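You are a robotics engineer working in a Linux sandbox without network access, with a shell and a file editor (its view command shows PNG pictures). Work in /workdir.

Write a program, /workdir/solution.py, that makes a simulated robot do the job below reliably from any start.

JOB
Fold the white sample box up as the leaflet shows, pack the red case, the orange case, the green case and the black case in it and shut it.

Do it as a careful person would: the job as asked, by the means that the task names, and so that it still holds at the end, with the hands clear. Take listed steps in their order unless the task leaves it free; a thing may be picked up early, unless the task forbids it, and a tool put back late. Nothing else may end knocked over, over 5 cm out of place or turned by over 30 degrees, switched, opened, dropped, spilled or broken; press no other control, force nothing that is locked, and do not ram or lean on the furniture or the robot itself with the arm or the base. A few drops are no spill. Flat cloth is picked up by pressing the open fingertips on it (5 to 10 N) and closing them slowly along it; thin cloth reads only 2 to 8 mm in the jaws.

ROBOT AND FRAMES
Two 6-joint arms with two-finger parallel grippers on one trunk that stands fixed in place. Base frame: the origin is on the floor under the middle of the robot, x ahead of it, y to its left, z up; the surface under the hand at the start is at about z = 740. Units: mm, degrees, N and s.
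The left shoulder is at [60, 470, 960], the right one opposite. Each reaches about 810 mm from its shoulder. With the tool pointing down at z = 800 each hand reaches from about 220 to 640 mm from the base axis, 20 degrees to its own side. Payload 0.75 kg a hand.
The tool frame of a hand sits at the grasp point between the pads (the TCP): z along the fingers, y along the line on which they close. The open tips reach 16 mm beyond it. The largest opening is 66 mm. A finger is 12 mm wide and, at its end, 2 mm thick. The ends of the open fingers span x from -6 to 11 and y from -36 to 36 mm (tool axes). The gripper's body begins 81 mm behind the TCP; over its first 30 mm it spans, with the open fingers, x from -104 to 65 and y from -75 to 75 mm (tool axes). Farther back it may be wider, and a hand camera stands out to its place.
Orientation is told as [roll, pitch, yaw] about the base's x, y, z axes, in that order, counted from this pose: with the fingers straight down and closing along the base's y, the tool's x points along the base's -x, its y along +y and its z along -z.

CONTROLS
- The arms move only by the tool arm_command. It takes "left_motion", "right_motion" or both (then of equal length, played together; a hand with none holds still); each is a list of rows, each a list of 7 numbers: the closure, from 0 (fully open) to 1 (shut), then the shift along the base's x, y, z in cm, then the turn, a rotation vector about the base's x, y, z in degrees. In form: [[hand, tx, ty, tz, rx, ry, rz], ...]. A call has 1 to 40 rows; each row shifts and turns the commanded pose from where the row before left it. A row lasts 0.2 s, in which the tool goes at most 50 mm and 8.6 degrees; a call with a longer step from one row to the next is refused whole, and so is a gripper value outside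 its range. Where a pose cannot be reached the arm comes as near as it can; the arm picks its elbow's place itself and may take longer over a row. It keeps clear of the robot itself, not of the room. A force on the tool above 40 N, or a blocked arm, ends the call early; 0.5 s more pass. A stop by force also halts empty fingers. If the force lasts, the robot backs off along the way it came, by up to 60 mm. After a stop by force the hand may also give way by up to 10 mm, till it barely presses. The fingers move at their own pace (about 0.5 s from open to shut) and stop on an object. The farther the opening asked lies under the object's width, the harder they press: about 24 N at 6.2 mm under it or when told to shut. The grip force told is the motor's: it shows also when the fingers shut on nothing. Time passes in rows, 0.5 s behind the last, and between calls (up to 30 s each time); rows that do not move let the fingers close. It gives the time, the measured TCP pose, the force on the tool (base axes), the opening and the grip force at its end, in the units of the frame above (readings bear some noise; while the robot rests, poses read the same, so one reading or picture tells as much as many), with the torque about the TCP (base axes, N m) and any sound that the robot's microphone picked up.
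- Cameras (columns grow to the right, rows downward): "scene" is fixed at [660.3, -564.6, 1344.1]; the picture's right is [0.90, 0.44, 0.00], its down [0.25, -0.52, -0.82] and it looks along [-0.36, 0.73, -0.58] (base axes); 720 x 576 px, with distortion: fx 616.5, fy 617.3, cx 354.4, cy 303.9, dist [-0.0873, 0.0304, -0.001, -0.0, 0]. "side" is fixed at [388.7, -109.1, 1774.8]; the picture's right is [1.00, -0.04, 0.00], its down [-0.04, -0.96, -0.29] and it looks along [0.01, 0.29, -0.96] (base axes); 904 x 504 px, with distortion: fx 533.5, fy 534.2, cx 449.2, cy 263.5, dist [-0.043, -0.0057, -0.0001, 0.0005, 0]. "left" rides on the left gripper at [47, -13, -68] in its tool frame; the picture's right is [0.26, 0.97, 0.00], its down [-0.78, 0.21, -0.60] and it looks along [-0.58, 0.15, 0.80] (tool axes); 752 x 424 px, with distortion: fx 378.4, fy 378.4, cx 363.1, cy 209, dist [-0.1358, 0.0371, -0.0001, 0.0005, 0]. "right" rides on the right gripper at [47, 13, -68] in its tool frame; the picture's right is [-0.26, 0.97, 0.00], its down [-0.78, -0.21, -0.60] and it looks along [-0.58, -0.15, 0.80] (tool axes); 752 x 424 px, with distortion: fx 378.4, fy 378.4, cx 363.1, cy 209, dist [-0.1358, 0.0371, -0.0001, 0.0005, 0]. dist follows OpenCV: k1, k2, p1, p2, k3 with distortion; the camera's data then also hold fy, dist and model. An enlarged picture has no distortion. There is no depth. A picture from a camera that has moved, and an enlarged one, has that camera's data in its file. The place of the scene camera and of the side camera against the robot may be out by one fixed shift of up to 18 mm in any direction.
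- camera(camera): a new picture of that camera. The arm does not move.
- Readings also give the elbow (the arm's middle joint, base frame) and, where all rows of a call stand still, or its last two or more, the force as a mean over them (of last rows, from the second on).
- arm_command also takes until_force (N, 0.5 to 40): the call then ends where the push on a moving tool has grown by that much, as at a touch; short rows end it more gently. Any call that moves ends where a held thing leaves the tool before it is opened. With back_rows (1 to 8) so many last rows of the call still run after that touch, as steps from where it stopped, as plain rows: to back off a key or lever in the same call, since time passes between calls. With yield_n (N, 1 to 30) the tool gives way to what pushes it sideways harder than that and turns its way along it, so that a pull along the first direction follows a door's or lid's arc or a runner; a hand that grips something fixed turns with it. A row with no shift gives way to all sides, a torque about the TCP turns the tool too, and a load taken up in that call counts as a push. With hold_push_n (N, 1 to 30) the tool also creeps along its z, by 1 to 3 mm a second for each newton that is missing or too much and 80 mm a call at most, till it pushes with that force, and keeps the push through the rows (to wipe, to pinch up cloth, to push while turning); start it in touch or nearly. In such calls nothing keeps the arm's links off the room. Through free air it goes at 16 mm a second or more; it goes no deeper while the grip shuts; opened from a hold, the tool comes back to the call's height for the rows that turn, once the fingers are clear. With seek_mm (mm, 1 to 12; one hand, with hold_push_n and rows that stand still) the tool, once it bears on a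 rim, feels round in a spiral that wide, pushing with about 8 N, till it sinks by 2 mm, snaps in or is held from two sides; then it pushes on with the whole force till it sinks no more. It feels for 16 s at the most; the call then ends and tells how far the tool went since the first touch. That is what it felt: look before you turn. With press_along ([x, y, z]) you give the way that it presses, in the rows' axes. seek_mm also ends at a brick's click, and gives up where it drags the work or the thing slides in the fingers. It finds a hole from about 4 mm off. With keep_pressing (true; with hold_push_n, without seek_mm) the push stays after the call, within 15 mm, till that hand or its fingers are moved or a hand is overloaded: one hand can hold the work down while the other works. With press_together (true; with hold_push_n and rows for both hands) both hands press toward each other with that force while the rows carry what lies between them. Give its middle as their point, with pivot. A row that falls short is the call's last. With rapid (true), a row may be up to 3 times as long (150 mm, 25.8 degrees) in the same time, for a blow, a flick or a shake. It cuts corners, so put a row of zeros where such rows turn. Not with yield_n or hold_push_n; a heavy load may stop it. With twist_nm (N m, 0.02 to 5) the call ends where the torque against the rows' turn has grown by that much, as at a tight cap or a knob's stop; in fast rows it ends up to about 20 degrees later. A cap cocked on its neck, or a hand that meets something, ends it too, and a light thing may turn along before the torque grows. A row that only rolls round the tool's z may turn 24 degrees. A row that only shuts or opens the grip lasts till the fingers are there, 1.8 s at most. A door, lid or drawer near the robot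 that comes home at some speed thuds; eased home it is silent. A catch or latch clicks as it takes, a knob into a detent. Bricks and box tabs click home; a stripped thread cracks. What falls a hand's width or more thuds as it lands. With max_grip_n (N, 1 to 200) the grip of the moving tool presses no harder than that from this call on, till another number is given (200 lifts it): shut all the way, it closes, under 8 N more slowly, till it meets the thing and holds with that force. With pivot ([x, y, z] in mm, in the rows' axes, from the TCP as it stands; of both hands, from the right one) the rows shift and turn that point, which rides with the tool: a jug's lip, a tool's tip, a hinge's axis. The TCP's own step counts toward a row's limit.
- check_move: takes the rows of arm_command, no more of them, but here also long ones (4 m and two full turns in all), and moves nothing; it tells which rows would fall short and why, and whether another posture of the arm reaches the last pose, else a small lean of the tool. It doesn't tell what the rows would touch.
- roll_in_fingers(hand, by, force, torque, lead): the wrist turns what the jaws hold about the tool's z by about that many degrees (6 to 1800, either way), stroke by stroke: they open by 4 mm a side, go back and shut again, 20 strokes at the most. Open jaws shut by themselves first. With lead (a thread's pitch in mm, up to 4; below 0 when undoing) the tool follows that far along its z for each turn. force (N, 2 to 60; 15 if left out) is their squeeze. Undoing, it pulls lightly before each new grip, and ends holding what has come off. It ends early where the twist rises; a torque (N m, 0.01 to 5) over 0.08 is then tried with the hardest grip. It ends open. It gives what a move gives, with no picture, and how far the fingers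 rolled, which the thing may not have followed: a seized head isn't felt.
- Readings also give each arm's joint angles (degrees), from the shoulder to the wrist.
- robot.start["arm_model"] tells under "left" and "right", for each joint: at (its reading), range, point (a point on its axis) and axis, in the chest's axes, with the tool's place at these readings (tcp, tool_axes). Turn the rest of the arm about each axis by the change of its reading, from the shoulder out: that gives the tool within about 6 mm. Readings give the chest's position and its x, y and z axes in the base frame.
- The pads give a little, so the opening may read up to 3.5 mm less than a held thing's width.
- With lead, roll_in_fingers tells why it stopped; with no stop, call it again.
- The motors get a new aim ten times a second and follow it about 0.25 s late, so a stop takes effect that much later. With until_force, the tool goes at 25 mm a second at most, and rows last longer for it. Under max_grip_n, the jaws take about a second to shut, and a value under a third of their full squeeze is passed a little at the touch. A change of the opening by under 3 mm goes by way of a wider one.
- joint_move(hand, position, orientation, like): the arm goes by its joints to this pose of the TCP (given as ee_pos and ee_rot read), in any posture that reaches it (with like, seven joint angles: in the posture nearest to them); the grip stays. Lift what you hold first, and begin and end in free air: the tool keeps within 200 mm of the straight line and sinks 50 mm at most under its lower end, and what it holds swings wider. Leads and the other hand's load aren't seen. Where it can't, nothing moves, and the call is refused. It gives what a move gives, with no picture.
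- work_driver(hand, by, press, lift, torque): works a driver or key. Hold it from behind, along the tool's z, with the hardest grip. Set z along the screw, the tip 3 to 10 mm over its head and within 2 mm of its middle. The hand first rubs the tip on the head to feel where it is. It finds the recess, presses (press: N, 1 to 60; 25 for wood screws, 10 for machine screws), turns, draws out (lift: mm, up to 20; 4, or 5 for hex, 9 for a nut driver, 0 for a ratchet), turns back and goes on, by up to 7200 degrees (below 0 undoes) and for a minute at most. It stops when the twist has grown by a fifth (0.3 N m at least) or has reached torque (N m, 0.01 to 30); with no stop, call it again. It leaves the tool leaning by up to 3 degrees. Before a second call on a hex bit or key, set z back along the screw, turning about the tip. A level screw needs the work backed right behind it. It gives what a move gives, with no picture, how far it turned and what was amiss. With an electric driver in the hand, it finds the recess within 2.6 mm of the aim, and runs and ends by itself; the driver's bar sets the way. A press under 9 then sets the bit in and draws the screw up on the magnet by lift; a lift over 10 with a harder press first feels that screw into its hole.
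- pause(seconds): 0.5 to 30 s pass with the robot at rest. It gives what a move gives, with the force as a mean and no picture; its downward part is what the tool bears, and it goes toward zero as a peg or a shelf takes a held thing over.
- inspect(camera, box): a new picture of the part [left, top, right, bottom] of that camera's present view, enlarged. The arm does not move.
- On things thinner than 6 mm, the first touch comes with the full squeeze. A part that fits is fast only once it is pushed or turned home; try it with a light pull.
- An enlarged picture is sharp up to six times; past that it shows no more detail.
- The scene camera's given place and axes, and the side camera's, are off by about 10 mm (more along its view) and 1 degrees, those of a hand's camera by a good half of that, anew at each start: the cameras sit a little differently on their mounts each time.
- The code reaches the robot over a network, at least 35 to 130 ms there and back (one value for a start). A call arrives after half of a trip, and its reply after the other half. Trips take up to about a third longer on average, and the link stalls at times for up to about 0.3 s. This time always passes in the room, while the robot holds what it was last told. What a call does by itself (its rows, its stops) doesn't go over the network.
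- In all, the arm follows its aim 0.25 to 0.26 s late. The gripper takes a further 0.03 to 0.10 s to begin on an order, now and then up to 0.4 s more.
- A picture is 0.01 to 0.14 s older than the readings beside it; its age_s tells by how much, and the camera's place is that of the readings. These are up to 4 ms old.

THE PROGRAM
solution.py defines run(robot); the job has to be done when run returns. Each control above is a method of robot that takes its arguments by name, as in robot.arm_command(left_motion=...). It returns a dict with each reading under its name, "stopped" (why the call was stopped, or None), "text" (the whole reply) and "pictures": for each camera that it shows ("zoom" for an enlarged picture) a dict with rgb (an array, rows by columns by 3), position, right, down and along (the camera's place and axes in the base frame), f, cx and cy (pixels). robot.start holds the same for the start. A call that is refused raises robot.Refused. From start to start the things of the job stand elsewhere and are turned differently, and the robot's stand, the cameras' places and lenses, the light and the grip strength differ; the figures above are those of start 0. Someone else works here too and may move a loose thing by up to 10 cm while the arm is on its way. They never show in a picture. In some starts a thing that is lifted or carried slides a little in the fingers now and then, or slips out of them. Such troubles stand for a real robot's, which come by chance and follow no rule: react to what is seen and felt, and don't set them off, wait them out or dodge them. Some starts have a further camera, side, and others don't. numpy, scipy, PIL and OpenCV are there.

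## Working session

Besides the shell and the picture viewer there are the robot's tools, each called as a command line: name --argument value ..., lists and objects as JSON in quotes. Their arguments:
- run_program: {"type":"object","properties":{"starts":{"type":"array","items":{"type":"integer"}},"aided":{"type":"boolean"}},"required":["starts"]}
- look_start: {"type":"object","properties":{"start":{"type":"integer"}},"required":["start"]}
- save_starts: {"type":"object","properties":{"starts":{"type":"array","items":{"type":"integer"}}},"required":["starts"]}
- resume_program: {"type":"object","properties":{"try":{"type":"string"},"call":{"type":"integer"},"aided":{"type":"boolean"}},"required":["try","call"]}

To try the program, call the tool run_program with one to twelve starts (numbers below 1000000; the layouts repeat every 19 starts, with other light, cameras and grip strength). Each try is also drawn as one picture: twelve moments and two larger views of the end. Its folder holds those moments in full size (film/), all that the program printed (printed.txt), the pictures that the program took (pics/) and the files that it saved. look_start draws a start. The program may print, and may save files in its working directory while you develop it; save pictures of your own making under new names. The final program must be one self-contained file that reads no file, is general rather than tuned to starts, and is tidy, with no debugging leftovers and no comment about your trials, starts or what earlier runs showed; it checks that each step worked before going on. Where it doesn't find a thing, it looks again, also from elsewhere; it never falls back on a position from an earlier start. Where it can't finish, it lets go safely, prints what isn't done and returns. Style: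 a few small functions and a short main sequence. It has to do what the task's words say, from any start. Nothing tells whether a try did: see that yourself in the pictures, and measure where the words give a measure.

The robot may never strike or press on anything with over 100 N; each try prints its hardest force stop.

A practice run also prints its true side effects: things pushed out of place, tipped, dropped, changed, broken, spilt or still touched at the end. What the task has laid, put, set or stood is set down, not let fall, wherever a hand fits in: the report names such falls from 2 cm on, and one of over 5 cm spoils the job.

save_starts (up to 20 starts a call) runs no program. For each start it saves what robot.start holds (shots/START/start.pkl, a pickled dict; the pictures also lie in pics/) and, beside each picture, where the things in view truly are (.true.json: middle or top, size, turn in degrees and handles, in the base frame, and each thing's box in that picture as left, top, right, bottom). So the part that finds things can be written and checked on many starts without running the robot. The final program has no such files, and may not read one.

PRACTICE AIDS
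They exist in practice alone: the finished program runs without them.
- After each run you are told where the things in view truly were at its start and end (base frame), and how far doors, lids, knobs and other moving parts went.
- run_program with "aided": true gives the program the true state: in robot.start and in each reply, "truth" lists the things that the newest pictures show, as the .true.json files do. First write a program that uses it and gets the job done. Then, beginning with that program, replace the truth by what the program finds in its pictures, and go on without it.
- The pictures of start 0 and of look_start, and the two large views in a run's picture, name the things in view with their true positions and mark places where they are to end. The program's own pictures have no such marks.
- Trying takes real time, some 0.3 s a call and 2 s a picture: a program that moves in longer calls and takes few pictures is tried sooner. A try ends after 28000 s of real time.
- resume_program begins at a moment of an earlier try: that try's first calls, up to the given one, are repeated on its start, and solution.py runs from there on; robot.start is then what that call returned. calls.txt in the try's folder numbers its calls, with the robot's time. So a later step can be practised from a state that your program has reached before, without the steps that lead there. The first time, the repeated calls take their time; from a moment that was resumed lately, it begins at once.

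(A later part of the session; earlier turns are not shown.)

```bash
cd /workdir; cat src/e_fold.py
```

```text
# ---------------------------------------------------------------- folding
# A stance is the way round (1 or -1) that a hand stands on a crease.
# A path is a list of stages; a stage is a speed and a list of (fingertip pose, opening, downward push).
INNER, MIDDLE, OUTER = -1, 0, 1


def hinge(frames, name):
    """Frame on a panel's crease: x along it, y toward the panel when flat, z up from its parent."""
    point, axis = crease(name)
    return frames[NAMES.index(PANELS[name][0])] @ frame(np.array([axis, np.cross(Z, axis), Z]).T, point)


def jaws(place, stance, finger, y, z, roll, width, push=0., order=None, shove=0.):
    """Waypoint with one fingertip at (y, z) of a hinge frame; a positive roll raises the outer finger."""
    rotation = turn(X * roll) @ hand_pose(Z, -Z, Y * stance)[:3, :3]
    middle = np.array([0, y, z]) - finger * width / 2 * np.array([0, cos(roll), sin(roll)])
    return place @ frame(rotation, middle), width if order is None else order, -push * Z - shove * place[:3, 1]


def perform(arm, path, **options):
    for speed, points in path:
        poses, widths, pushes = zip(*points)
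        if speed:
            arm.follow(poses, widths, speed, pushes, free=speed >= 100, **options)
        else:
            arm.swing(poses[0], widths[0])


def opening(length, inside, roll, angle):
    """Opening at which the outer finger touches a flap while the inner one stands this far inside its crease."""
    lead = angle - roll
    at_edge = length * cos(lead) + inside * cos(roll) + HALF * sin(lead) - .1 * (length * sin(lead) - inside * sin(roll))
    at_tip = (HALF + inside * sin(angle) + HALF * cos(angle)) / sin(max(lead, 60))
    return max(at_edge, at_tip) if lead > 70 else at_edge


def stroke_steps(length, rest, inside):
    """Angle of the flap, roll of the hand and opening in a stroke. The flap's edge sticks to the pad until it is
    steep enough to slide up it."""
    height, steps = max(length * sin(rest) - HALF * cos(rest) - HALF, 0), []
    for roll in np.arange(0, 41 if rest < 8 else 49, 4):
        lead = np.degrees(np.arcsin(min((height + inside * sin(roll)) / length, sin(72))))
        steps.append((roll + lead, roll))
    if lead > 58:
        steps += [(angle, min(roll, 150 - .7 * angle)) for angle in np.arange(roll + lead + 6, 95 + 2 * inside, 6)]
    return [(angle, roll, opening(length, inside, roll, angle)) for angle, roll in steps]


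def between(place, stance, inner, outer, push=0., load=0.):
    """Waypoint with the two fingertips at these (y, z) of a hinge frame."""
    span = np.subtract(outer, inner)
    width = min(np.linalg.norm(span), OPEN)
    return jaws(place, stance, INNER, *inner, heading(span), width, push, max(width - load, 0))


def let_go(arm, place, stance, inside, roll, by):
    """Open the fingers round the inner one, so that the flap springs back without dragging the box, and rise."""
    def at(width, z=HALF, push=0., order=None):
        return jaws(place, stance, INNER, -inside, z, roll, min(width, OPEN), push, order)

    widths = np.linspace(arm.width, min(arm.width + by, OPEN), int(by / 5) + 2)
    perform(arm, [(90, [at(widths[0], push=8, order=arm.grip)] + [at(width, push=8) for width in widths[1:]] +
                   [at(widths[-1], 6), jaws(place, stance, INNER, -inside, 60, min(roll, 20), OPEN)])], max_grip_n=200)


def inner_finger(arm, place):
    """Where the inner fingertip stands in a hinge frame."""
    tip = np.linalg.inv(place) @ arm.tip
    return tip[:3, 3] - tip[:3, 1] * np.sign(tip[1, 1]) * arm.width / 2


def stroke(arm, place, stance, length, rest, peak, hold, bias):
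    """One finger holds the card down inside a crease while the other takes the flap by its edge and folds it over."""
    def at(roll, width, order=None, z=HALF, force=None, out=0., shove=0.):
        return jaws(place, stance, INNER, out - inside, z, roll, width, push if force is None else force, order, shove)

    push, out = np.interp(rest, [8, 20, 40], [20, 17, 15]), 5 * (rest > 8)
    inside = min(OPEN - 5 - length * cos(rest) - HALF * sin(rest), length - 3)
    width = stroke_steps(length, rest, inside)[0][2]
    first, start = np.interp(rest, [2, 6, 15], [bias - 170 / width, -120 / width, -.5]), min(width + 10, OPEN)
    perform(arm, [(0, [at(first, OPEN, z=65, force=0, out=out)]),
                  (100, [at(first, OPEN, z=28, force=0, out=out), at(first, start, z=9, force=0)])])
    arm.settle(at(first, start, z=9)[0], 3., 1)
    perform(arm, [(50, [at(first, start, z=1, force=0), at(first, start, force=15)])])
    log('  land', inner_finger(arm, place), 'in %.1f' % inside, arm.force.round())  #D
    place = place @ frame(origin=Z * np.clip(inner_finger(arm, place)[2] - HALF, -3, 3))
    perform(arm, [(90, [at(first, width, width - 9)] * 2)], max_grip_n=8)
    inside -= np.clip(width - arm.width + .5, -3, 6)
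    place = place @ frame(origin=Y * (inner_finger(arm, place)[1] + inside))
    log('  held inside %.1f w %.1f sq %.0f' % (inside, arm.width, arm.squeeze))  #D
    steps = [step for step in stroke_steps(length, rest, inside) if step[0] <= peak]
    spare = arm.width - steps[0][2]
    points = [at(roll, width + spare, width + spare - np.interp(angle, [70, 115], [9, 3.2]), shove=2) for angle, roll, width in steps]
    points = [(pose, order, force) for (pose, _, force), order in zip(points, np.minimum.accumulate([p[1] for p in points]))]
    gentle = sum(angle < 100 for angle, *_ in steps)
    perform(arm, [(35, points[1:gentle])], max_grip_n=8)
    if points[gentle:]:
        perform(arm, [(35, points[gentle:])], max_grip_n=200)
    angle, roll, _ = steps[-1]
    log('  part %.0f' % angle, inner_finger(arm, place), 'w %.1f/%.1f sq %.0f' % (arm.width, steps[-1][2], arm.squeeze))  #D
    arm.wait(hold)
    let_go(arm, place, stance, inside, roll, np.interp(angle, [40, 90, 140], [8, 20, 45]))


def sweep(arm, place, stance, length, rest, goal, hold):
    """Fold a flap that already stands right over, the outer fingertip circling the crease."""
    inner = (-min(length + 4, OPEN - 3 - length * (cos(rest) - .1)), HALF)

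    def at(angle, push=14.):
        radius, off = np.interp(angle, [rest, 100, 180], [12, 26, 28]), np.interp(angle, [rest, 100], [12, 2])
        return between(place, stance, inner, radius * np.array([cos(angle), sin(angle)]) +
                       off * np.array([sin(angle), -cos(angle)]), push)

    def open_at(z, push=0., wide=0.):
        return jaws(place, stance, INNER, inner[0] + wide, z, 1, OPEN, push)

    perform(arm, [(0, [open_at(75, wide=9)]), (100, [open_at(28, wide=9), open_at(9, wide=1)]), (40, [open_at(1), open_at(1, 13)]),
                  (55, [at(angle) for angle in np.linspace(rest + 10, goal, 14)])])
    log('  sweep', inner_finger(arm, place), arm.width, arm.squeeze, 'd %.0f' % inner[0])  #D
    arm.wait(hold)
    perform(arm, [(90, [at(angle, 9) for angle in np.linspace(goal, 85, 8)] + [jaws(place, stance, INNER, inner[0], 5, 15, OPEN)]),
                  (100, [jaws(place, stance, INNER, inner[0], 70, 10, OPEN)])])


def ray(angle, length):
    return length * np.array([cos(angle), sin(angle)])


def leaning(point, stance, lean):
    """The waypoint with the hand leaning along the wall, away from the hinge frame's middle."""
    pose, *rest = point
    return pose @ frame(turn(Y * lean * stance), -Z * 5 * abs(sin(lean))), *rest


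def raise_path(place, stance, lean, front, slope):
    """The outer pad tilts the inner wall upright; the fingers pinch it and draw the front wall up against the ears."""
    def at(point, roll, width, order=None):
        return leaning(jaws(place @ frame(origin=X * 8), stance, OUTER, *point, roll, width, 0, order), stance, lean)

    angles = np.linspace(min(max(slope - 14, 5), 70), 85, 7)
    tips = [ray(front, 43) + ray(angle, np.interp(angle, [5, 45, 85], [36, 30, 22])) for angle in angles]
    rolls = np.interp(angles, [20, 85], [-30, 0])
    return [at(tips[0] + (26, 70), rolls[0], 48), at(tips[0] + (19, 4), rolls[0], 48), at(tips[0] + (9, 0), rolls[0], 48)] + \
        [at(*way) for way in zip(tips, rolls, np.linspace(48, 20, 7))] + \
        [at(ray(angle, 44) + (1.5, 21), 0, 3, 0) for angle in (front, *np.linspace(front, 100, 8))] + \
        [at((20, 68), 0, 28), at((44, 64), -10, 44), at((52, 105), -10, 44)]


def roll_path(place, stance, lean, front, slope):
    """The inner finger leads the inner wall over the ears and turns it down, while the outer finger comes down behind
    the front wall and backs it. The last four points slip up the doubled wall and draw its tabs down."""
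    start = max(43 * cos(front) + max(47 * cos(slope), 0) + 20, 40)
    high, low, behind = (np.interp(slope, [100, 130], ends) for ends in ((65, 55), (46, 27), (29, 42)))
    ways = [((y, high + up), (y + behind, low + up)) for y, up in ((start + 8, 50), (start, 0), (5, 0), (-17, 0))] + \
        [((-30, 56), (1, min(35, low + 3)), 2), ((-37, 46), (-1, 24), 5), ((-35, 33), (-1, 18), 6),
         ((-30, 20), (0, 13), 6), ((-21, 9), (1, 9), 6), ((-8, 7), (2, 7), 4, 10),
         ((-9, 9), (3, 9)), ((-9, 24), (3, 24)), ((-8, 24), (2, 24), 0, 3.5), ((-8, 14), (2, 14), 14, 3.5)]
    return [leaning(between(place @ frame(origin=X * 38), stance, *way), stance, lean) for way in ways]


def press_path(place, stance, lean):
    """Both fingertips press on the inner edge of the wall's top, above the tabs."""
    return [(place @ hand_pose((0, -5, z), (0, sin(lean), -cos(lean)), X * stance), OPEN, -push * Z)
            for z, push in ((100, 0), (56, 0), (44, 0), (42, 16))]


def pin_path(place, stance, lean, inside):
    """Shut fingers come down on the bottom and hold it, leaning away from the other hand."""
    return [leaning(jaws(place @ frame(origin=X * -16), stance, MIDDLE, -inside, z, 30, 10, push), stance, -lean)
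            for z, push in ((85, 0), (11, 0), (2, 0), (3, 15))]


def tuck_path(place, stance, lean):
    """Shut fingers stand before the front wall as a stop, rise over the lid's flap, push it in and lead it down."""
    return [jaws(place, stance, MIDDLE, y, z, -lean, 0) for y, z in
            ((45, 90), (20, 22), (4.5, 22), (36, 45), (36, 95), (11, 92), (-3, 80), (-12, 73), (-17.5, 70),
             (-16.5, 60), (-15.5, 51), (20, 88), (60, 120))]


EAR_SWEEPS = [  # the standing finger's place; angles of the ear, and the other finger's reach, distance and roll at each
    ((22, 32), (-8, 130), (15, 37), (21, 2), (5, 5)),
    ((59, 22), (55, 95, 125, 148), (37, 38, 38, 38), (15, 7, 5, 4), (3, 12, 24, 28))]


def ear_path(box, name, plan, start, goal, stance):
    """One finger stands on the bottom inside a corner while the other sweeps the ear round and back."""
    def at(angle, z=HALF, push=14., wide=0.):
        reach, off, roll = (np.interp(angle, angles, column) for column in columns)
        places = stand, ray(angle - 90, reach) - ray(angle, off)
        a, b = ((np.array([86.5, 65.7]) - p) * np.sign(PANELS[name][1]) for p in places)
        place = box @ frame(turn(Z * (heading(b - a) - 90)), np.r_[a, 0])
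        return jaws(place, stance, INNER, wide, z, roll, min(np.linalg.norm(b - a) / cos(roll) + wide, OPEN), push)

    (stand, angles, *columns), end = plan, goal - 81
    return [(0, [at(start, 70, 0, 13)]), (100, [at(start, 22, 0, 13), at(start, 8, 0, 2)]), (50, [at(start, 1, 0), at(start)]),
            (80, [at(angle) for angle in np.linspace(start, goal, 16)] + [at(goal)] * 15 * (goal > 140)),
            (110, [at(angle) for angle in np.linspace(goal, end, 10)] + [at(end, 5, 0), at(end, 70, 0)])]
```

```bash
cd /workdir; cat src/f_steps.py
```

```text
# ---------------------------------------------------------------- the tray
FINGER_PLACES = {'side+': (138, 0), 'side-': (-138, 0), 'front': (0, -168)}     # where fingers get at flat walls
FOLDS = {  # length of the flap, angle at which it should stay, angle to which it is bent for that
    'side': (42.8, 78, 146), 'rim': (47.1, 12, 146), 'wing': (34.6, 85, 160), 'flap': (35.5, 47, 112)}
BIASES = (0, -1, .7, 0, -1.5, 1.3)          # rolls of the hand tried in turn for getting at a flat flap's edge


def outlooks(world):
    """Pictures of the table: from the fixed cameras with the arms out of the way, then from the hands."""
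    for arm in world.arms.values():
        arm.park()
    yield from map(world.view, world.misses)
    for arm in world.arms.values():
        for x, y in ((420, 200), (420, 0), (560, 100)):
            world.aim(arm, np.array([x, y * arm.sign, TABLE]), 380)
            yield world.view(arm.side)
        arm.park()


def find_blank(world):
    first = [View(name, world.robot.start['pictures'][name]) for name in world.misses]
    for view in itertools.chain(first, outlooks(world)):
        for y in (150, -150):
            world.place(430, y, 0)
            if world.look(view, shift=260, spin=180):
                return
    raise Failed('the flat box was not found')


def outline(points):
    return cv2.convexHull(np.array(points, 'f4')[:, :2].copy())


def depth_in(hull, point):
    return cv2.pointPolygonTest(hull, (float(point[0]), float(point[1])), True)


def crowding_of(world):
    """A measure of how far things at some points would be in the way of the box, or of fingers beside it, at a pose."""
    shape = outline(apply(np.linalg.inv(world.box()), world.corners()))
    fingers = np.array([place for name, place in FINGER_PLACES.items() if world.angle(name) < 60] + [(0, 0)])

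    def crowding(pose, points):
        return sum(max(depth_in(shape, point) + 42, 65 - np.linalg.norm(point[:2] - fingers, axis=1).min(), 0)
                   for point in apply(np.linalg.inv(pose), np.reshape(points, (-1, 3))))

    return crowding


def case_places(world):
    return [case[:3, 3] for case in world.cases.values()]


def choose_station(world, arm):
    """A pose for folding, near the blank's own: well within the arm's reach, off the robot and clear of the cases."""
    def cost(pose):
        across, along, _ = apply(np.linalg.inv(box), pose[:3, 3])
        return max(across * np.sign(box[0, 0]), .3 * abs(across)) + .2 * abs(along) + 3 * max(380 - pose[0, 3], 0) + \
            .5 * crowding(pose, case_places(world)) + 1.5 * max(np.linalg.norm((pose[:3, 3] - arm.shoulder)[:2]) - 415, 0)

    box, crowding = world.box(), crowding_of(world)
    return min((frame(box[:3, :3], spot) for spot in level_grid((400, 230 * arm.sign), 110, box[2, 3], 10).reshape(-1, 3)), key=cost)


def map_table(world, views):
    """Note the table's hue, taken from round the blank, and the spots where there is room for a case."""
    grid = level_grid(WORKSPACE, 300, TABLE, 5.)
    bare = np.zeros(grid.shape[:2], 'u1')
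    cv2.fillConvexPoly(bare, ((outline(world.corners())[:, 0] - grid[0, 0, :2]) / 5)[:, ::-1].round().astype('i4'), 1)
    rim = cv2.dilate(bare, disc(13)) > bare
    hues = np.array([np.where(view.clear(pixels)[..., None], hue(sample(cv2.blur(view.picture['rgb'], (3, 3)), pixels)), 9)
                     for view in views for pixels in [world.pixels(view, grid)]])
    world.table_hue = np.median(hues[:, rim][hues[:, rim, 0] < 9], 0)
    bare |= (np.linalg.norm(hues - world.table_hue, axis=-1) < .06).any(0)
    bare |= np.any([np.linalg.norm(grid - place, axis=-1) < 45 for place in case_places(world) + [Z]], 0)
    bare = cv2.erode(cv2.morphologyEx(bare, cv2.MORPH_CLOSE, disc(9)), disc(15))
    world.room = grid[::4, ::4][bare[::4, ::4] > 0]


def survey(world):
    """Find the box, the cases and the free table, and choose a place for folding."""
    find_blank(world)
    world.right.park()
    world.calibrate(world.left)
    world.left.park()
    views = list(map(world.view, world.misses))
    for view in views:
        world.look(view, shift=27, spin=6)
        note_cases(world, view)
    map_table(world, views)
    world.station = choose_station(world, world.left)
    log('station', world.station[:2, 3], {c: p[:2, 3] for c, p in world.cases.items()}, world.table_hue * 100, len(world.room))  #D


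def attempt(move, arm, *details):
    """Make a move on the box; if the arm is stopped, let go and rise."""
    try:
        return move(arm, *details)
    except Failed as failure:
        log('FAIL', failure)  #D
        arm.retreat()


def handiest(arm, poses_for, box):
    """The slack that a move on the box leaves the joints, and the stance that suits it better."""
    def merit(stance):
        poses = poses_for(box, stance)
        return min(5, *map(arm.slack, poses)) - .001 * abs(arm.joints_for(poses[0])[5]), stance

    return max(map(merit, (1, -1)))


def rolling(name, box, stance):
    """Poses that a hand passes through in a stroke."""
    return [jaws(flat_hinge(box, name), stance, INNER, -22, 0, roll, 40)[0] for roll in (0, 30, 40, 45, 50)]


def drag(arm, start, end):
    """Slide the empty box over the table with the fingertips pressed on its bottom."""
    def at(point, z, push=0., pull=0.):
        pose, width, force = jaws(frame(turn(Z * heading(start - arm.shoulder)), point), 1, MIDDLE, 0, z, 0, 30, push)
        return pose, width, force + pull * unit(end - start)

    perform(arm, [(0, [at(start, 70)]), (100, [at(start, 9)]), (50, [at(start, 1), at(start, HALF, 13)]),
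                  (80, [at(start + (end - start) * share, HALF, 13, 5) for share in (.1, 1)] + [at(end, HALF, 13)]),
                  (100, [at(end, 4), at(end, 70)])])


def slide(arm, start, end, walls, hold=.5):
    """Pinch one of these side walls, which sets it upright, and slide the box to another pose."""
    grips = [hand_pose((np.sign(PANELS[wall][1][0]) * 88, 5, 22), (0, -sin(tilt), -cos(tilt)), X * stance)
             for tilt in (0, 10, -10, 20, -20, 30, -30) for wall in walls for stance in (1, -1)]
    stages = [advance(start, gap(start, end) * share) for share in (0, .5, 1)]
    grip = max(grips, key=lambda grip: min(6, *(arm.slack(pose @ grip) for pose in stages)) -
               .1 * max(np.ptp([arm.joints_for(pose @ grip)[5] for pose in stages]) - 150, 0))
    arm.swing(shifted(start @ grip, Z * 45), 32)
    arm.follow([start @ grip])
    arm.follow([start @ grip], 0)
    arm.follow([pose @ grip for pose in stages[1:]], speed=110, free=False)
    arm.wait(hold)
    arm.follow([arm.tip], 26, free=False)
    arm.follow([shifted(arm.tip, Z * 60)], free=False)


def bring(world, arm, goal, spin=12, near=28):
    """Bring the box to a pose unless it is near it. While it is flat, it is only shifted."""
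    for slack in (1, 1.3, 1.6):
        box, walls = world.box(), [wall for wall in ('side+', 'side-') if world.angle(wall) > 65]
        end = frame((goal if walls else box)[:3, :3], np.r_[goal[:2, 3], box[2, 3]])
        there = np.linalg.norm(gap(box, end)[:2]) < near * slack and abs(gap(box, end)[5]) < spin * slack
        make_room(world, box if there else end)
        if there:
            return
        log('bring', gap(box, end))  #D
        if walls:
            attempt(slide, arm, box, end, walls)
        else:
            attempt(drag, arm, box[:3, 3], end[:3, 3])
        world.place(*end[:2, 3], heading(end[:, 0]))
        world.doubt(4, *walls)
        world.track(arm)


def flat_hinge(box, name):
    return hinge(panel_frames(box, np.zeros(len(NAMES) - 1)), name)


def bring_for(world, arm, poses_for):
    """Bring the box to its station, turned just so far that the wrist suits a move. Gives the stance for the move."""
    def cost(pose):
        return abs(gap(world.station, pose)[5]) + 16 * pose[0, 1] - 20 * handiest(arm, poses_for, pose)[0]

    goal = min((world.station @ frame(turn(Z * spin)) for spin in range(-48, 49, 6)), key=cost)
    bring(world, arm, goal, *((16, 28) if handiest(arm, poses_for, world.box())[0] > 0 else (4, 14)))
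    return handiest(arm, poses_for, world.box())[1]


def angles_of(name):
    """Guesses at where a flap stays after it was worked on. A side wall's last stroke may bend its ears out."""
    ears = [child for child in NAMES if PANELS[child][0] == name and 'ear' in child]
    return [{name: angle, **dict.fromkeys(ears, out)} for out in ((0, -14, -28) if ears else (0,))
            for angle in range(72 if out else -36 if 'ear' in name else -6, 108, 3)]


def fold(world, name):
    """Work a flap over, stroke by stroke, until it stays up."""
    arm, (length, wanted, peak) = world.left, FOLDS[name.strip('+-')]
    for count in range(18):
        rest = world.angle(name) + .86 * world.angle('inner') * (name == 'rim')
        if rest > wanted * (1 - .03 * max(count - 5, 0)):
            return
        stance = bring_for(world, arm, functools.partial(rolling, name))
        place = hinge(world.frames(), name)
        log('fold', name, '%.0f' % rest, stance)  #D
        if rest > 58 and peak > 146:
            attempt(sweep, arm, place, stance, length, rest, peak, 10)
        else:
            hold = 10 if 'side' in name and rest > 20 else .5
            attempt(stroke, arm, place, stance, length, rest, min(peak, 146), hold, BIASES[count % len(BIASES)])
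        world.track(arm, angles_of(name))
    raise Failed(f'the {name} fold does not stay up')


def sweep_ear(world, arm, name, *details):
    def poses_for(box, stance):
        return [point[0] for point in ear_path(box, name, *details, stance)[3][1][:16:5]]

    stance = bring_for(world, arm, poses_for)
    log('ear', name, details[1:])  #D
    attempt(perform, arm, ear_path(world.box(), name, *details, stance))
    world.doubt(6, PANELS[name][0])
    world.track(arm, angles_of(name), 36, 25)


def fold_ear(world, name):
    """Sweep an ear in, and then past its place so that it stays square to its wall."""
    far = False
    for count in range(7):
        if far and world.angle(name) > 77 - 2 * count:
            return
        far = world.angle(name) > 48
        start, goal = (55, 155 if 'back' in name else 149) if far else (world.angle(name) - 3, 126)
        sweep_ear(world, world.left, name, EAR_SWEEPS[int(far)], start, goal)
    raise Failed(f'the {name} does not stay in')


def square_side(world, name):
    """Hold a side wall upright for a while, since folding its ears has leaned it out."""
    attempt(slide, world.left, world.box(), world.box(), [name], 10)
    world.expect(name, 84, 4)
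    world.track(world.left)


FRONT_MOVES = {  # path, hand, leans of the hand with the best first, and usual details of the path
    'pin': (pin_path, 'left', (15, 5), (76,)), 'raise': (raise_path, 'right', (30, 35, 40), (0, 15)),
    'roll': (roll_path, 'right', (30, 35, 40), (55, 85)), 'press': (press_path, 'left', (8, 14), ()),
    'tuck': (tuck_path, 'right', (45, 50, 55), ())}


def front_way(world, box, move):
    """How easy the best way of making a move on the front wall is, its stance and its lean."""
    path, side, leans, details = FRONT_MOVES[move]
    arm, rated = world.arms[side], []
    for (rank, lean), stance in itertools.product(enumerate(leans), (1, -1)):
        poses = [point[0] for point in path(flat_hinge(box, 'front'), stance, lean, *details)]
        inward = poses[-1][:3, 0] @ box[:3, 0] * arm.sign < 0
        rated.append((min(arm.ease(poses[1:-1:2] + poses[-1:]), 4) - .1 * rank - 1.5 * (not inward), stance, lean))
    return max(rated)


def front_station(world):
    """A pose near the box's own, clear of the cases, at which one hand reaches the front wall and the other the bottom."""
    def cost(pose):
        move = gap(box, pose)
        return .15 * np.linalg.norm(move[:2]) + .2 * abs(move[5]) + .15 * pose[1, 3] + \
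            .2 * sum(crowding(advance(box, move * share), case_places(world)) for share in (.35, .7, 1))

    box, crowding = world.box(), crowding_of(world)
    poses = [frame(turn(Z * yaw), spot) for yaw in (15, 25, 35, 45) for spot in level_grid((400, 140, 0), 100, box[2, 3], 20).reshape(-1, 3)
             if spot[0] > 330 and np.linalg.norm(spot - world.right.shoulder) < 790]
    for pose in sorted(poses, key=cost):
        if all(front_way(world, pose, move)[0] > 2 for move in ('roll', 'raise', 'pin')):
            return pose
    raise Failed('there is no place where both hands reach the box')


def front_angles(world):
    """Angles of the front wall and of the inner wall against the table."""
    return world.angle('front'), sum(map(world.angle, ('front', 'rim', 'inner')))


def front_path(world, move):
    """The path of a move as a function of its details, for the box's pose at that time."""
    _, stance, lean = front_way(world, world.box(), move)
    log(move, _, stance, lean, np.array(front_angles(world)))  #D
    return lambda *details: FRONT_MOVES[move][0](flat_hinge(world.box(), 'front'), stance, lean, *details)


def pin(arm, world, inside):
    """Hold the box's bottom down."""
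    path = front_path(world, 'pin')(inside)
    perform(arm, [(0, path[:1]), (100, path[1:2]), (50, path[2:])])
    where(world, arm, 'pin')  #D
    return path


def approach(arm, world, move, *more):
    """Look at the front wall from the start of a move and go in; gives the rest of its path."""
    path_for = front_path(world, move)
    perform(arm, [(0, path_for(*front_angles(world), *more)[:1])])
    world.loosen(3, 1.5)
    world.look(world.view(arm.side), widest=20)
    CHEAT(world)  #D
    path = path_for(*front_angles(world), *more)
    perform(arm, [(100, path[:2])])
    arm.settle(path[1][0], 2, 2)
    return path[2:]


def raise_front(arm, world):
    path = approach(arm, world, 'raise')
    perform(arm, [(45, path[:-3])])
    arm.wait(8)
    perform(arm, [(70, path[-3:])])


def roll(arm, world):
    *path, loosen, rise, pinch, draw = approach(arm, world, 'roll')
    perform(arm, [(35, path)])
    SNAP(arm, 'pr')  #D
    for _ in range(3):
        if arm.clicks or arm.width > 13:
            break
        perform(arm, [(60, [loosen, rise]), (40, [pinch]), (30, [draw])])
        SNAP(arm, 'ps')  #D
    arm.wait(3)
    arm.follow([arm.tip], 40, 50, free=False)
    arm.retreat()


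def press_home(arm, world):
    path = front_path(world, 'press')()
    perform(arm, [(0, path[:1]), (100, path[1:2])])
    arm.settle(path[1][0], 1.5, 2)
    perform(arm, [(30, path[2:])])
    SNAP(arm, 'pp')  #D
    perform(arm, [(60, path[2::-1])])


def calibrate_both(world):
    for arm in world.arms.values():
        if arm not in world.calibrated:
            arm.partner.park()
            world.calibrate(arm)


LOCKED = {'front': 89.4, 'rim': 80, 'inner': 99}
SPRUNG = [{'front': front, 'rim': rim, 'inner': inner}
          for rim, inner in ((15, 0), (38, 0), (62, 0), (56, 36), (55, 62)) for front in range(0, 72, 3)]
BEFORE_WALL = [(x, -80, 44) for x in range(-60, 61, 5)]


def latched(world):
    return any(arm.clicks for arm in world.arms.values())


def check_front(world):
    """Tells whether the front wall stands; if it has sprung back, notes how far."""
    for name in NAMES[1:5]:
        world.expect(name, 86, 5)
    if not latched(world):
        world.track(world.left, SPRUNG + [LOCKED] * 3)
        if world.card_at(world.left, BEFORE_WALL, 240) > .5:
            if world.angle('front') > 72:
                world.track(world.left, SPRUNG)
            return False
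    for name, angle in (LOCKED | dict.fromkeys(NAMES[1:5], 89)).items():
        world.expect(name, angle, 1.5)
    world.track(world.left)
    return True


def lock_front(world):
    """Raise the front wall and roll the inner wall down over the ears until its tabs click home."""
    left, right = world.left, world.right
    world.station = front_station(world)
    log('station', world.station[:2, 3], heading(world.station[:, 0]))  #D
    presses, standing = 0, world.angle('front') > 80
    for _ in range(8):
        if latched(world) or presses > 2 and standing:
            log('LOCKED', presses, latched(world))  #D
            return
        bring(world, left, world.station, 7, 14)
        calibrate_both(world)
        right.park()
        if standing:
            attempt(press_home, left, world)
            presses += 1
        else:
            move, inside = (raise_front, 48) if world.angle('front') < 38 else (roll, 76)
            pinned = attempt(pin, left, world, inside)
            if pinned:
                attempt(move, right, world)
                attempt(perform, left, [(50, pinned[2:3]), (100, pinned[1::-1])])
            right.park()
        standing = check_front(world)
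        SNAP(left, 'pz')  #D
    raise Failed('the front wall does not lock')
```

```bash
cd /workdir; cat src/a_geo.py src/b_arm.py
```

```text
import contextlib
import functools
import itertools
import re

import cv2
import numpy as np
from scipy.optimize import linear_sum_assignment

X, Y, Z = np.eye(3)
DOWN = np.diag([-1., 1., -1.])


# ---------------------------------------------------------------- geometry
def turn(vector):
    """Rotation matrix of a rotation vector in degrees."""
    return cv2.Rodrigues(np.radians(np.asarray(vector, float)))[0]


def turn_of(rotation):
    """Rotation vector in degrees of a rotation matrix."""
    return np.degrees(cv2.Rodrigues(np.ascontiguousarray(rotation))[0].ravel())


def frame(rotation=np.eye(3), origin=(0, 0, 0)):
    out = np.eye(4)
    out[:3, :3], out[:3, 3] = rotation, origin
    return out


def apply(pose, points):
    return np.asarray(points, float) @ pose[:3, :3].T + pose[:3, 3]


def about(point, vector):
    """Rigid turn by a rotation vector about a point."""
    rotation = turn(vector)
    return frame(rotation, point - rotation @ point)


def shifted(pose, shift):
    return frame(pose[:3, :3], pose[:3, 3] + shift)


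def gap(a, b):
    """Shift and turn that lead from pose a to pose b."""
    return np.r_[b[:3, 3] - a[:3, 3], turn_of(b[:3, :3] @ a[:3, :3].T)]


def advance(pose, step):
    return frame(turn(step[3:]) @ pose[:3, :3], pose[:3, 3] + step[:3])


def unit(v):
    return v / (np.linalg.norm(v, axis=-1, keepdims=True) + 1e-12)


def wrap(angle):
    return (angle + 180) % 360 - 180


def sin(angle):
    return np.sin(np.radians(angle))


def cos(angle):
    return np.cos(np.radians(angle))


def heading(v):
    return np.degrees(np.arctan2(v[1], v[0]))


def hand_pose(point, along, across):
    """Hand at a point, its fingers pointing along one direction and closing along another."""
    z = unit(np.asarray(along, float))
    y = unit(across - z * (z @ across))
    return frame(np.array([np.cross(y, z), y, z]).T, point)


# ---------------------------------------------------------------- arms
UPPER, FORE, HAND, KINK = 305.94, 300., 200., 11.31
OPEN = 66.
TABLE = 740.
CLEAR = TABLE + 95                          # fingertips this high pass over every fold of the open box
TIP = frame(origin=(2.7, 0, 16.5))          # middle of the fingertips' edges in the tool frame
LOW = np.array([-170, -95, 22, -168, 8, -168])
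HIGH = np.array([170, 66, 170, 168, 121, 168])
SOFTNESS = np.array([.5, .17, .19, 1.5, .7, 1.5])      # degrees per N m
BEAM = np.array([(-200, -600, 870), (200, 600, 912)])  # corners of the trunk's cross-beam
HULL = np.array([point for block in (                   # points on fingers, rail, motor, camera and wrist
    [(-14, 12), (-25, 25), (-60, -40)], [(-25, 20), (-75, 75), (-127, -85)], [(-107, -25), (-32, 32), (-160, -97)],
    [(25, 68), (-35, 35), (-115, -72)], [(-35, 35), (-35, 35), (-240, -127)])
    for point in itertools.product(*(np.linspace(*span, 4) for span in block))])
ARM_SIGMA = np.r_[.7, 1, 1, 2.5, 2.5, 2.5, .1, .2, 3, 3, 3, 7, 7, 12, .6, .6, .6]


def links(shoulder, q):
    """Joint points, joint axes and tool pose of an arm at joint angles q."""
    waist = turn(Z * q[0])
    fore = waist @ turn(Y * (q[1] + q[2]))
    rolled = fore @ turn(Z * q[3])
    tool = rolled @ turn(Y * q[4]) @ turn(Z * q[5])
    elbow = shoulder + UPPER * waist @ [sin(q[1] + KINK), 0, cos(q[1] + KINK)]
    wrist = elbow + FORE * fore[:, 2]
    points = np.array([shoulder, shoulder, elbow, wrist, wrist, wrist])
    axes = np.array([Z, waist[:, 1], waist[:, 1], fore[:, 2], rolled[:, 1], tool[:, 2]])
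    return points, axes, frame(tool, wrist + HAND * tool[:, 2])


def solve_joints(shoulder, tool):
    """Joint angles for a tool pose; beyond its reach the arm comes out straight."""
    w = tool[:3, 3] - HAND * tool[:3, 2] - shoulder
    d = np.clip(np.linalg.norm(w), 50, UPPER + FORE - .01)
    slope = heading([w[2], np.hypot(w[0], w[1])])
    upper = slope - np.degrees(np.arccos((UPPER ** 2 + d * d - FORE ** 2) / (2 * UPPER * d)))
    fore = slope + np.degrees(np.arccos((FORE ** 2 + d * d - UPPER ** 2) / (2 * FORE * d)))
    m = (turn(Z * heading(w)) @ turn(Y * fore)).T @ tool[:3, :3]
    return np.array([heading(w), upper - KINK, fore - upper + KINK, heading(m[:, 2]),
                     np.degrees(np.arccos(np.clip(m[2, 2], -1, 1))), heading([-m[2, 0], m[2, 1]])])


def weight_torques(q):
    """Rough torque of the arm's own weight about each joint."""
    points, axes, tool = links(np.zeros(3), q)
    masses = np.array([points[2], points[3], apply(tool, [-15, 0, -110])])
    carried = np.array([[0, 0, 0], [.9, .5, .8], [0, .5, .8], [0, 0, .8], [0, 0, .8], [0, 0, .8]])
    lever = carried @ masses - carried.sum(1)[:, None] * points
    return np.einsum('ij,ij->i', axes, np.cross(lever, -Z)) / 100


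def giving(shoulder, q, force):
    """How far each joint gives way when the fingertips push with this force."""
    points, axes, tool = links(shoulder, q)
    return SOFTNESS * (np.cross(axes, apply(tool, TIP[:3, 3]) - points) @ force) / 1000


def beam_gap(tip):
    """How far the hand stays from the trunk's beam at this fingertip pose."""
    hull = apply(tip, HULL)
    return np.linalg.norm(hull - np.clip(hull, *BEAM), axis=1).min()


class Failed(Exception):
    """A step of the job did not work."""


class Arm:
    """One arm: its calibrated fingertip pose, and moves that allow for sag and friction."""

    def __init__(self, robot, side, errors):
        self.robot, self.side, self.errors = robot, side, errors
        self.sign = 1 if side == 'left' else -1
        self.shoulder = np.array([60., 470. * self.sign, 960.])
        self.servo = np.array([[0, 0, .25, 0], [0, .2, .4, .1], [0, .15, .3, .08],
                               [0, .9, .35, 0], [0, .25, .35, 0], [0, .8, .35, 0]])
        self.servo_cov = np.array([np.diag([.3, g, .15, h]) ** 2 for g, h in
                                   [(0, 0), (.07, .03), (.1, .04), (.4, .1), (.3, .1), (.8, .1)]])
        self.read(robot.start)
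        self.mount = np.linalg.inv(self.reading) @ camera_pose(robot.start['pictures'][side])
        self.way, self.grip, self.partner, self.clicks = np.zeros(6), OPEN, None, 0
        self.resync()

    def read(self, reply):
        roll, pitch, yaw = reply[self.side + '_ee_rot']
        rotation = turn(Z * yaw) @ turn(Y * pitch) @ turn(X * roll) @ DOWN
        self.reading = frame(rotation, reply[self.side + '_ee_pos'])
        self.q = solve_joints(self.shoulder, self.reading)
        self.joints, self.width = list(reply[self.side + '_joint angles']), reply[self.side + '_gripper_width']
        self.squeeze = reply[self.side + '_gripper_force']
        self.force = np.array(reply[self.side + '_contact_force'])

    def listen(self, reply):
        self.clicks += len(re.findall('heard:.*click', reply['text']))

    def wait(self, seconds):
        self.listen(self.robot.pause(seconds=seconds))

    def resync(self):
        """Take the arm's aim to be the one that would hold it where it is."""
        self.way, self.goal, self.push, self.adrift = np.zeros(6), self.q, np.zeros(3), True
        self.aim = links(self.shoulder, self.q - self.lag(self.q, self.way))[2]

    def reset_aim(self):
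        """A stop leaves the aim only roughly known; in free air, set it anew."""
        m = self.aim[:3, :3] @ DOWN
        angles = [heading(m[2, :0:-1]), -np.degrees(np.arcsin(m[2, 0])), heading(m[:, 0])]
        with contextlib.suppress(self.robot.Refused):
            self.read(self.robot.joint_move(hand=self.side, position=self.aim[:3, 3].tolist(),
                                            orientation=list(map(float, angles)), like=self.joints))
            self.adrift = False

    def true_tool(self, q, errors=None):
        e = self.errors if errors is None else errors
        bent = q + e[:6] + np.r_[0, e[6:8], 0, 0, 0] * weight_torques(q)
        return shifted(links(self.shoulder, bent)[2], e[8:11])

    def true_mount(self, errors=None):
        e = self.errors if errors is None else errors
        return self.mount @ frame(turn(e[14:17]), e[11:14])

    @property
    def tip(self):
        return self.true_tool(self.q) @ TIP

    def joints_for(self, tip):
        e = self.errors
        q = solve_joints(self.shoulder, shifted(tip @ np.linalg.inv(TIP), -e[8:11])) - e[:6]
        return q - np.r_[0, e[6:8], 0, 0, 0] * weight_torques(q)

    def slack(self, tip):
        """How far in degrees the joints stay from their limits at this fingertip pose."""
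        q = self.joints_for(tip)
        return min((q - LOW).min(), (HIGH - q).min())

    def ease(self, tips):
        """How well these fingertip poses keep off the joints' limits, full stretch, the trunk and the table.
        Below zero they do not."""
        def margins(tip):
            stretch = np.linalg.norm(apply(tip, -Z * (HAND + TIP[2, 3])) - self.shoulder)
            return self.slack(tip), (598 - stretch) / 4, beam_gap(tip) / 3 - 5, (apply(tip, HULL)[:, 2].min() - TABLE - 8) / 2

        leaps = abs(np.diff([self.joints_for(tip) for tip in tips], axis=0)).max(initial=0)
        return min(np.min([margins(tip) for tip in tips]), 180 - leaps)

    def viewing(self, pose, point, distance):
        """The pose, shifted so that the hand's camera sees a point from this far, just beyond the fingertips."""
        camera = pose @ np.linalg.inv(TIP) @ self.true_mount()
        pose = shifted(pose, point - camera[:3, 3] - distance * unit(camera[:3, 2] - .25 * camera[:3, 1]))
        return shifted(pose, Z * max(CLEAR - pose[2, 3], 0))

    def lag_terms(self, q, way):
        load = weight_torques(q)
        return np.c_[np.ones(6), load, -way, -way * abs(load)]

    def lag(self, q, way):
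        """How far each joint stays off its aim after moving the given way."""
        return (self.lag_terms(q, way) * self.servo).sum(1)

    def learn(self, moved):
        seen = wrap(self.q - solve_joints(self.shoulder, self.aim)) - self.lag(self.q, self.way)
        for j, h in enumerate(self.lag_terms(self.q, self.way)):
            if moved[j] and abs(seen[j]) < 2.5 and not self.adrift:
                cov = self.servo_cov[j] + np.diag([.08, 0, .03, 0]) ** 2
                gain = cov @ h / (h @ cov @ h + .15 ** 2)
                self.servo[j] += gain * seen[j]
                self.servo_cov[j] = cov - np.outer(gain, h @ cov)

    def rows_for(self, path, grips, pushes):
        """Command rows that carry the joints along a path, and the point of the path that each row aims at."""
        rows, aims, last = [], [], self.goal.copy()
        for k, (q, grip, push) in enumerate(zip(path, grips, pushes)):
            moving = abs(q - last) > .12
            self.way = np.where(moving, np.sign(q - last), self.way)
            last, give = np.where(moving, q, last), giving(self.shoulder, q, push)
            self.way[1:3] = np.where(abs(give) > .15, np.sign(give), self.way)[1:3]
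            rows += self.rows_to(q - self.lag(q, self.way) + give, grip)
            aims += [k] * (len(rows) - len(aims))
        self.goal, self.push = path[-1], pushes[-1]
        return rows, aims

    def rows_to(self, joints, grip):
        aim = links(self.shoulder, joints)[2]
        step, self.aim = gap(self.aim, aim), aim
        self.grip = grip
        count = int(max(np.linalg.norm(step[:3]) / 49, np.linalg.norm(step[3:]) / 8.4)) + 1
        row = np.r_[np.clip(1 - grip / OPEN, 0, 1), step[:3] / 10 / count, step[3:] / count]
        return [row.tolist()] * count

    def send(self, rows, **options):
        """Play the rows; gives the row at which something left the fingers, if it did."""
        for first in range(0, len(rows), 40):
            reply = self.robot.arm_command(**{self.side + '_motion': rows[first:first + 40]}, **options)
            self.read(reply)
            self.listen(reply)
            stop = reply['stopped']
            if stop:
                for arm in (self, self.partner):
                    arm.read(reply)
                    arm.resync()
                if 'left the tool' not in stop:
                    raise Failed(f'the {self.side} arm was {stop}')
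                row = re.search(r'row (\d+)', stop)
                return first + int(row[1]) - 1 if row else min(first + 40, len(rows)) - 1

    def follow(self, tips, grip=None, speed=100., push=(0, 0, 0), free=True, **options):
        """Lead the fingertips through poses along straight lines, at about this many mm a second."""
        widths = np.broadcast_to(self.grip if grip is None else grip, len(tips))
        path, grips, pushes, force = [], [], [], self.push
        pose, width = self.true_tool(self.goal) @ TIP, self.grip if np.ndim(grip) else widths[0]
        for tip, end_width, end_force in zip(tips, widths, np.broadcast_to(push, (len(tips), 3))):
            step = gap(pose, tip)
            count = int(np.ceil(max(np.linalg.norm(step[:3]), 4 * np.linalg.norm(step[3:]), .1,
                                    np.linalg.norm(end_force - force), abs(end_width - width)) / (speed * .2)))
            for share in np.arange(1, count + 1) / count:
                path.append(self.joints_for(advance(pose, step * share)))
                grips.append(width + (end_width - width) * share)
                pushes.append(force + (end_force - force) * share)
            pose, width, force = tip, end_width, end_force
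        self.run(path, grips, pushes, free and not np.any(pushes), **options)

    def run(self, path, grips, pushes, free, **options):
        if (np.array(path) < LOW - 4).any() or (np.array(path) > HIGH + 4).any():
            raise Failed(f'the {self.side} arm cannot reach that far')
        before = self.q
        rows, aims = self.rows_for(path, grips, pushes)
        row = self.send(rows, **options)
        if row is not None:
            rest = max(aims[row], 1) if len(path) > 1 else 0
            self.run(path[rest:], grips[rest:], pushes[rest:], False, **options)
        elif free:
            recent = path[-1] - ([before] + path)[max(len(path) - 4, 0)]
            self.learn((recent * self.way > .4) & ((self.q - before) * self.way > .3))

    def swing(self, tip, grip=None, clear=CLEAR):
        """Go to a pose through free air: up over the box, across with all joints turning evenly, and down."""
        def above(pose):
            return self.joints_for(shifted(pose, Z * max(clear - pose[2, 3], 0) * far))

        here = self.true_tool(self.goal) @ TIP
        far = np.linalg.norm(gap(here, tip) * [1, 1, 0, 1, 1, 1]) > 22
        stops, path, grips = [self.goal, above(here), above(tip), self.joints_for(tip)], [], []
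        for leg, (start, end) in enumerate(zip(stops, stops[1:])):
            travel = gap(links(self.shoulder, start)[2], links(self.shoulder, end)[2])
            count = np.ceil(max(np.linalg.norm(travel[:3]) / 36, abs(end - start).max() / 10,
                                np.linalg.norm(travel[3:]) / 7.2, .1 * (leg == 1)) - .01)
            for share in np.arange(1, count + 1) / count:
                q = start + (end - start) * share
                pose = self.true_tool(q) @ TIP
                path.append(above(pose) if leg == 1 and pose[2, 3] < clear - 3 else q)
                grips.append(self.grip if grip is None or leg == 0 else grip)
        self.run(path, grips, np.zeros((len(path), 3)), True)
        if self.adrift:
            self.reset_aim()

    def settle(self, tip, within=1.2, tries=4):
        """Correct what friction left over until the fingertips are at the pose."""
        goal = self.joints_for(tip)
        for _ in range(tries):
            left = gap(self.tip, tip)
            if np.linalg.norm(left[:3]) < within and np.linalg.norm(left[3:]) < 1.5:
                break
            short, aim = goal - self.q, solve_joints(self.shoulder, self.aim)
            moving = abs(short) > [.06, .07, .07, .2, .15, .4]
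            way = np.where(moving, np.sign(short), self.way)
            reverse = self.lag(goal, self.way) - self.lag(goal, way)
            self.way, before = way, self.q
            self.send(self.rows_to(aim + short * moving + .8 * reverse, self.grip))
            self.learn((self.q - before) * way > .3)
        self.goal = goal if abs(goal - self.q).max() < .5 else self.q

    def go(self, tip, grip=None, speed=120., within=1.2):
        self.follow([tip], grip, speed)
        self.settle(tip, within)

    def retreat(self):
        """Open the fingers where they are and rise."""
        for _ in range(3):
            with contextlib.suppress(Failed):
                self.follow([shifted(self.tip, Z * 2)], min(self.width + 16, OPEN), free=False, max_grip_n=200)
                return self.follow([shifted(self.tip, Z * max(CLEAR - self.tip[2, 3], 5))], free=False)

    def park(self):
        pose = hand_pose((320, 420 * self.sign, 950), -Z, Y)
        if np.linalg.norm(gap(self.tip, pose)) > 30:
            self.swing(pose, OPEN)
```

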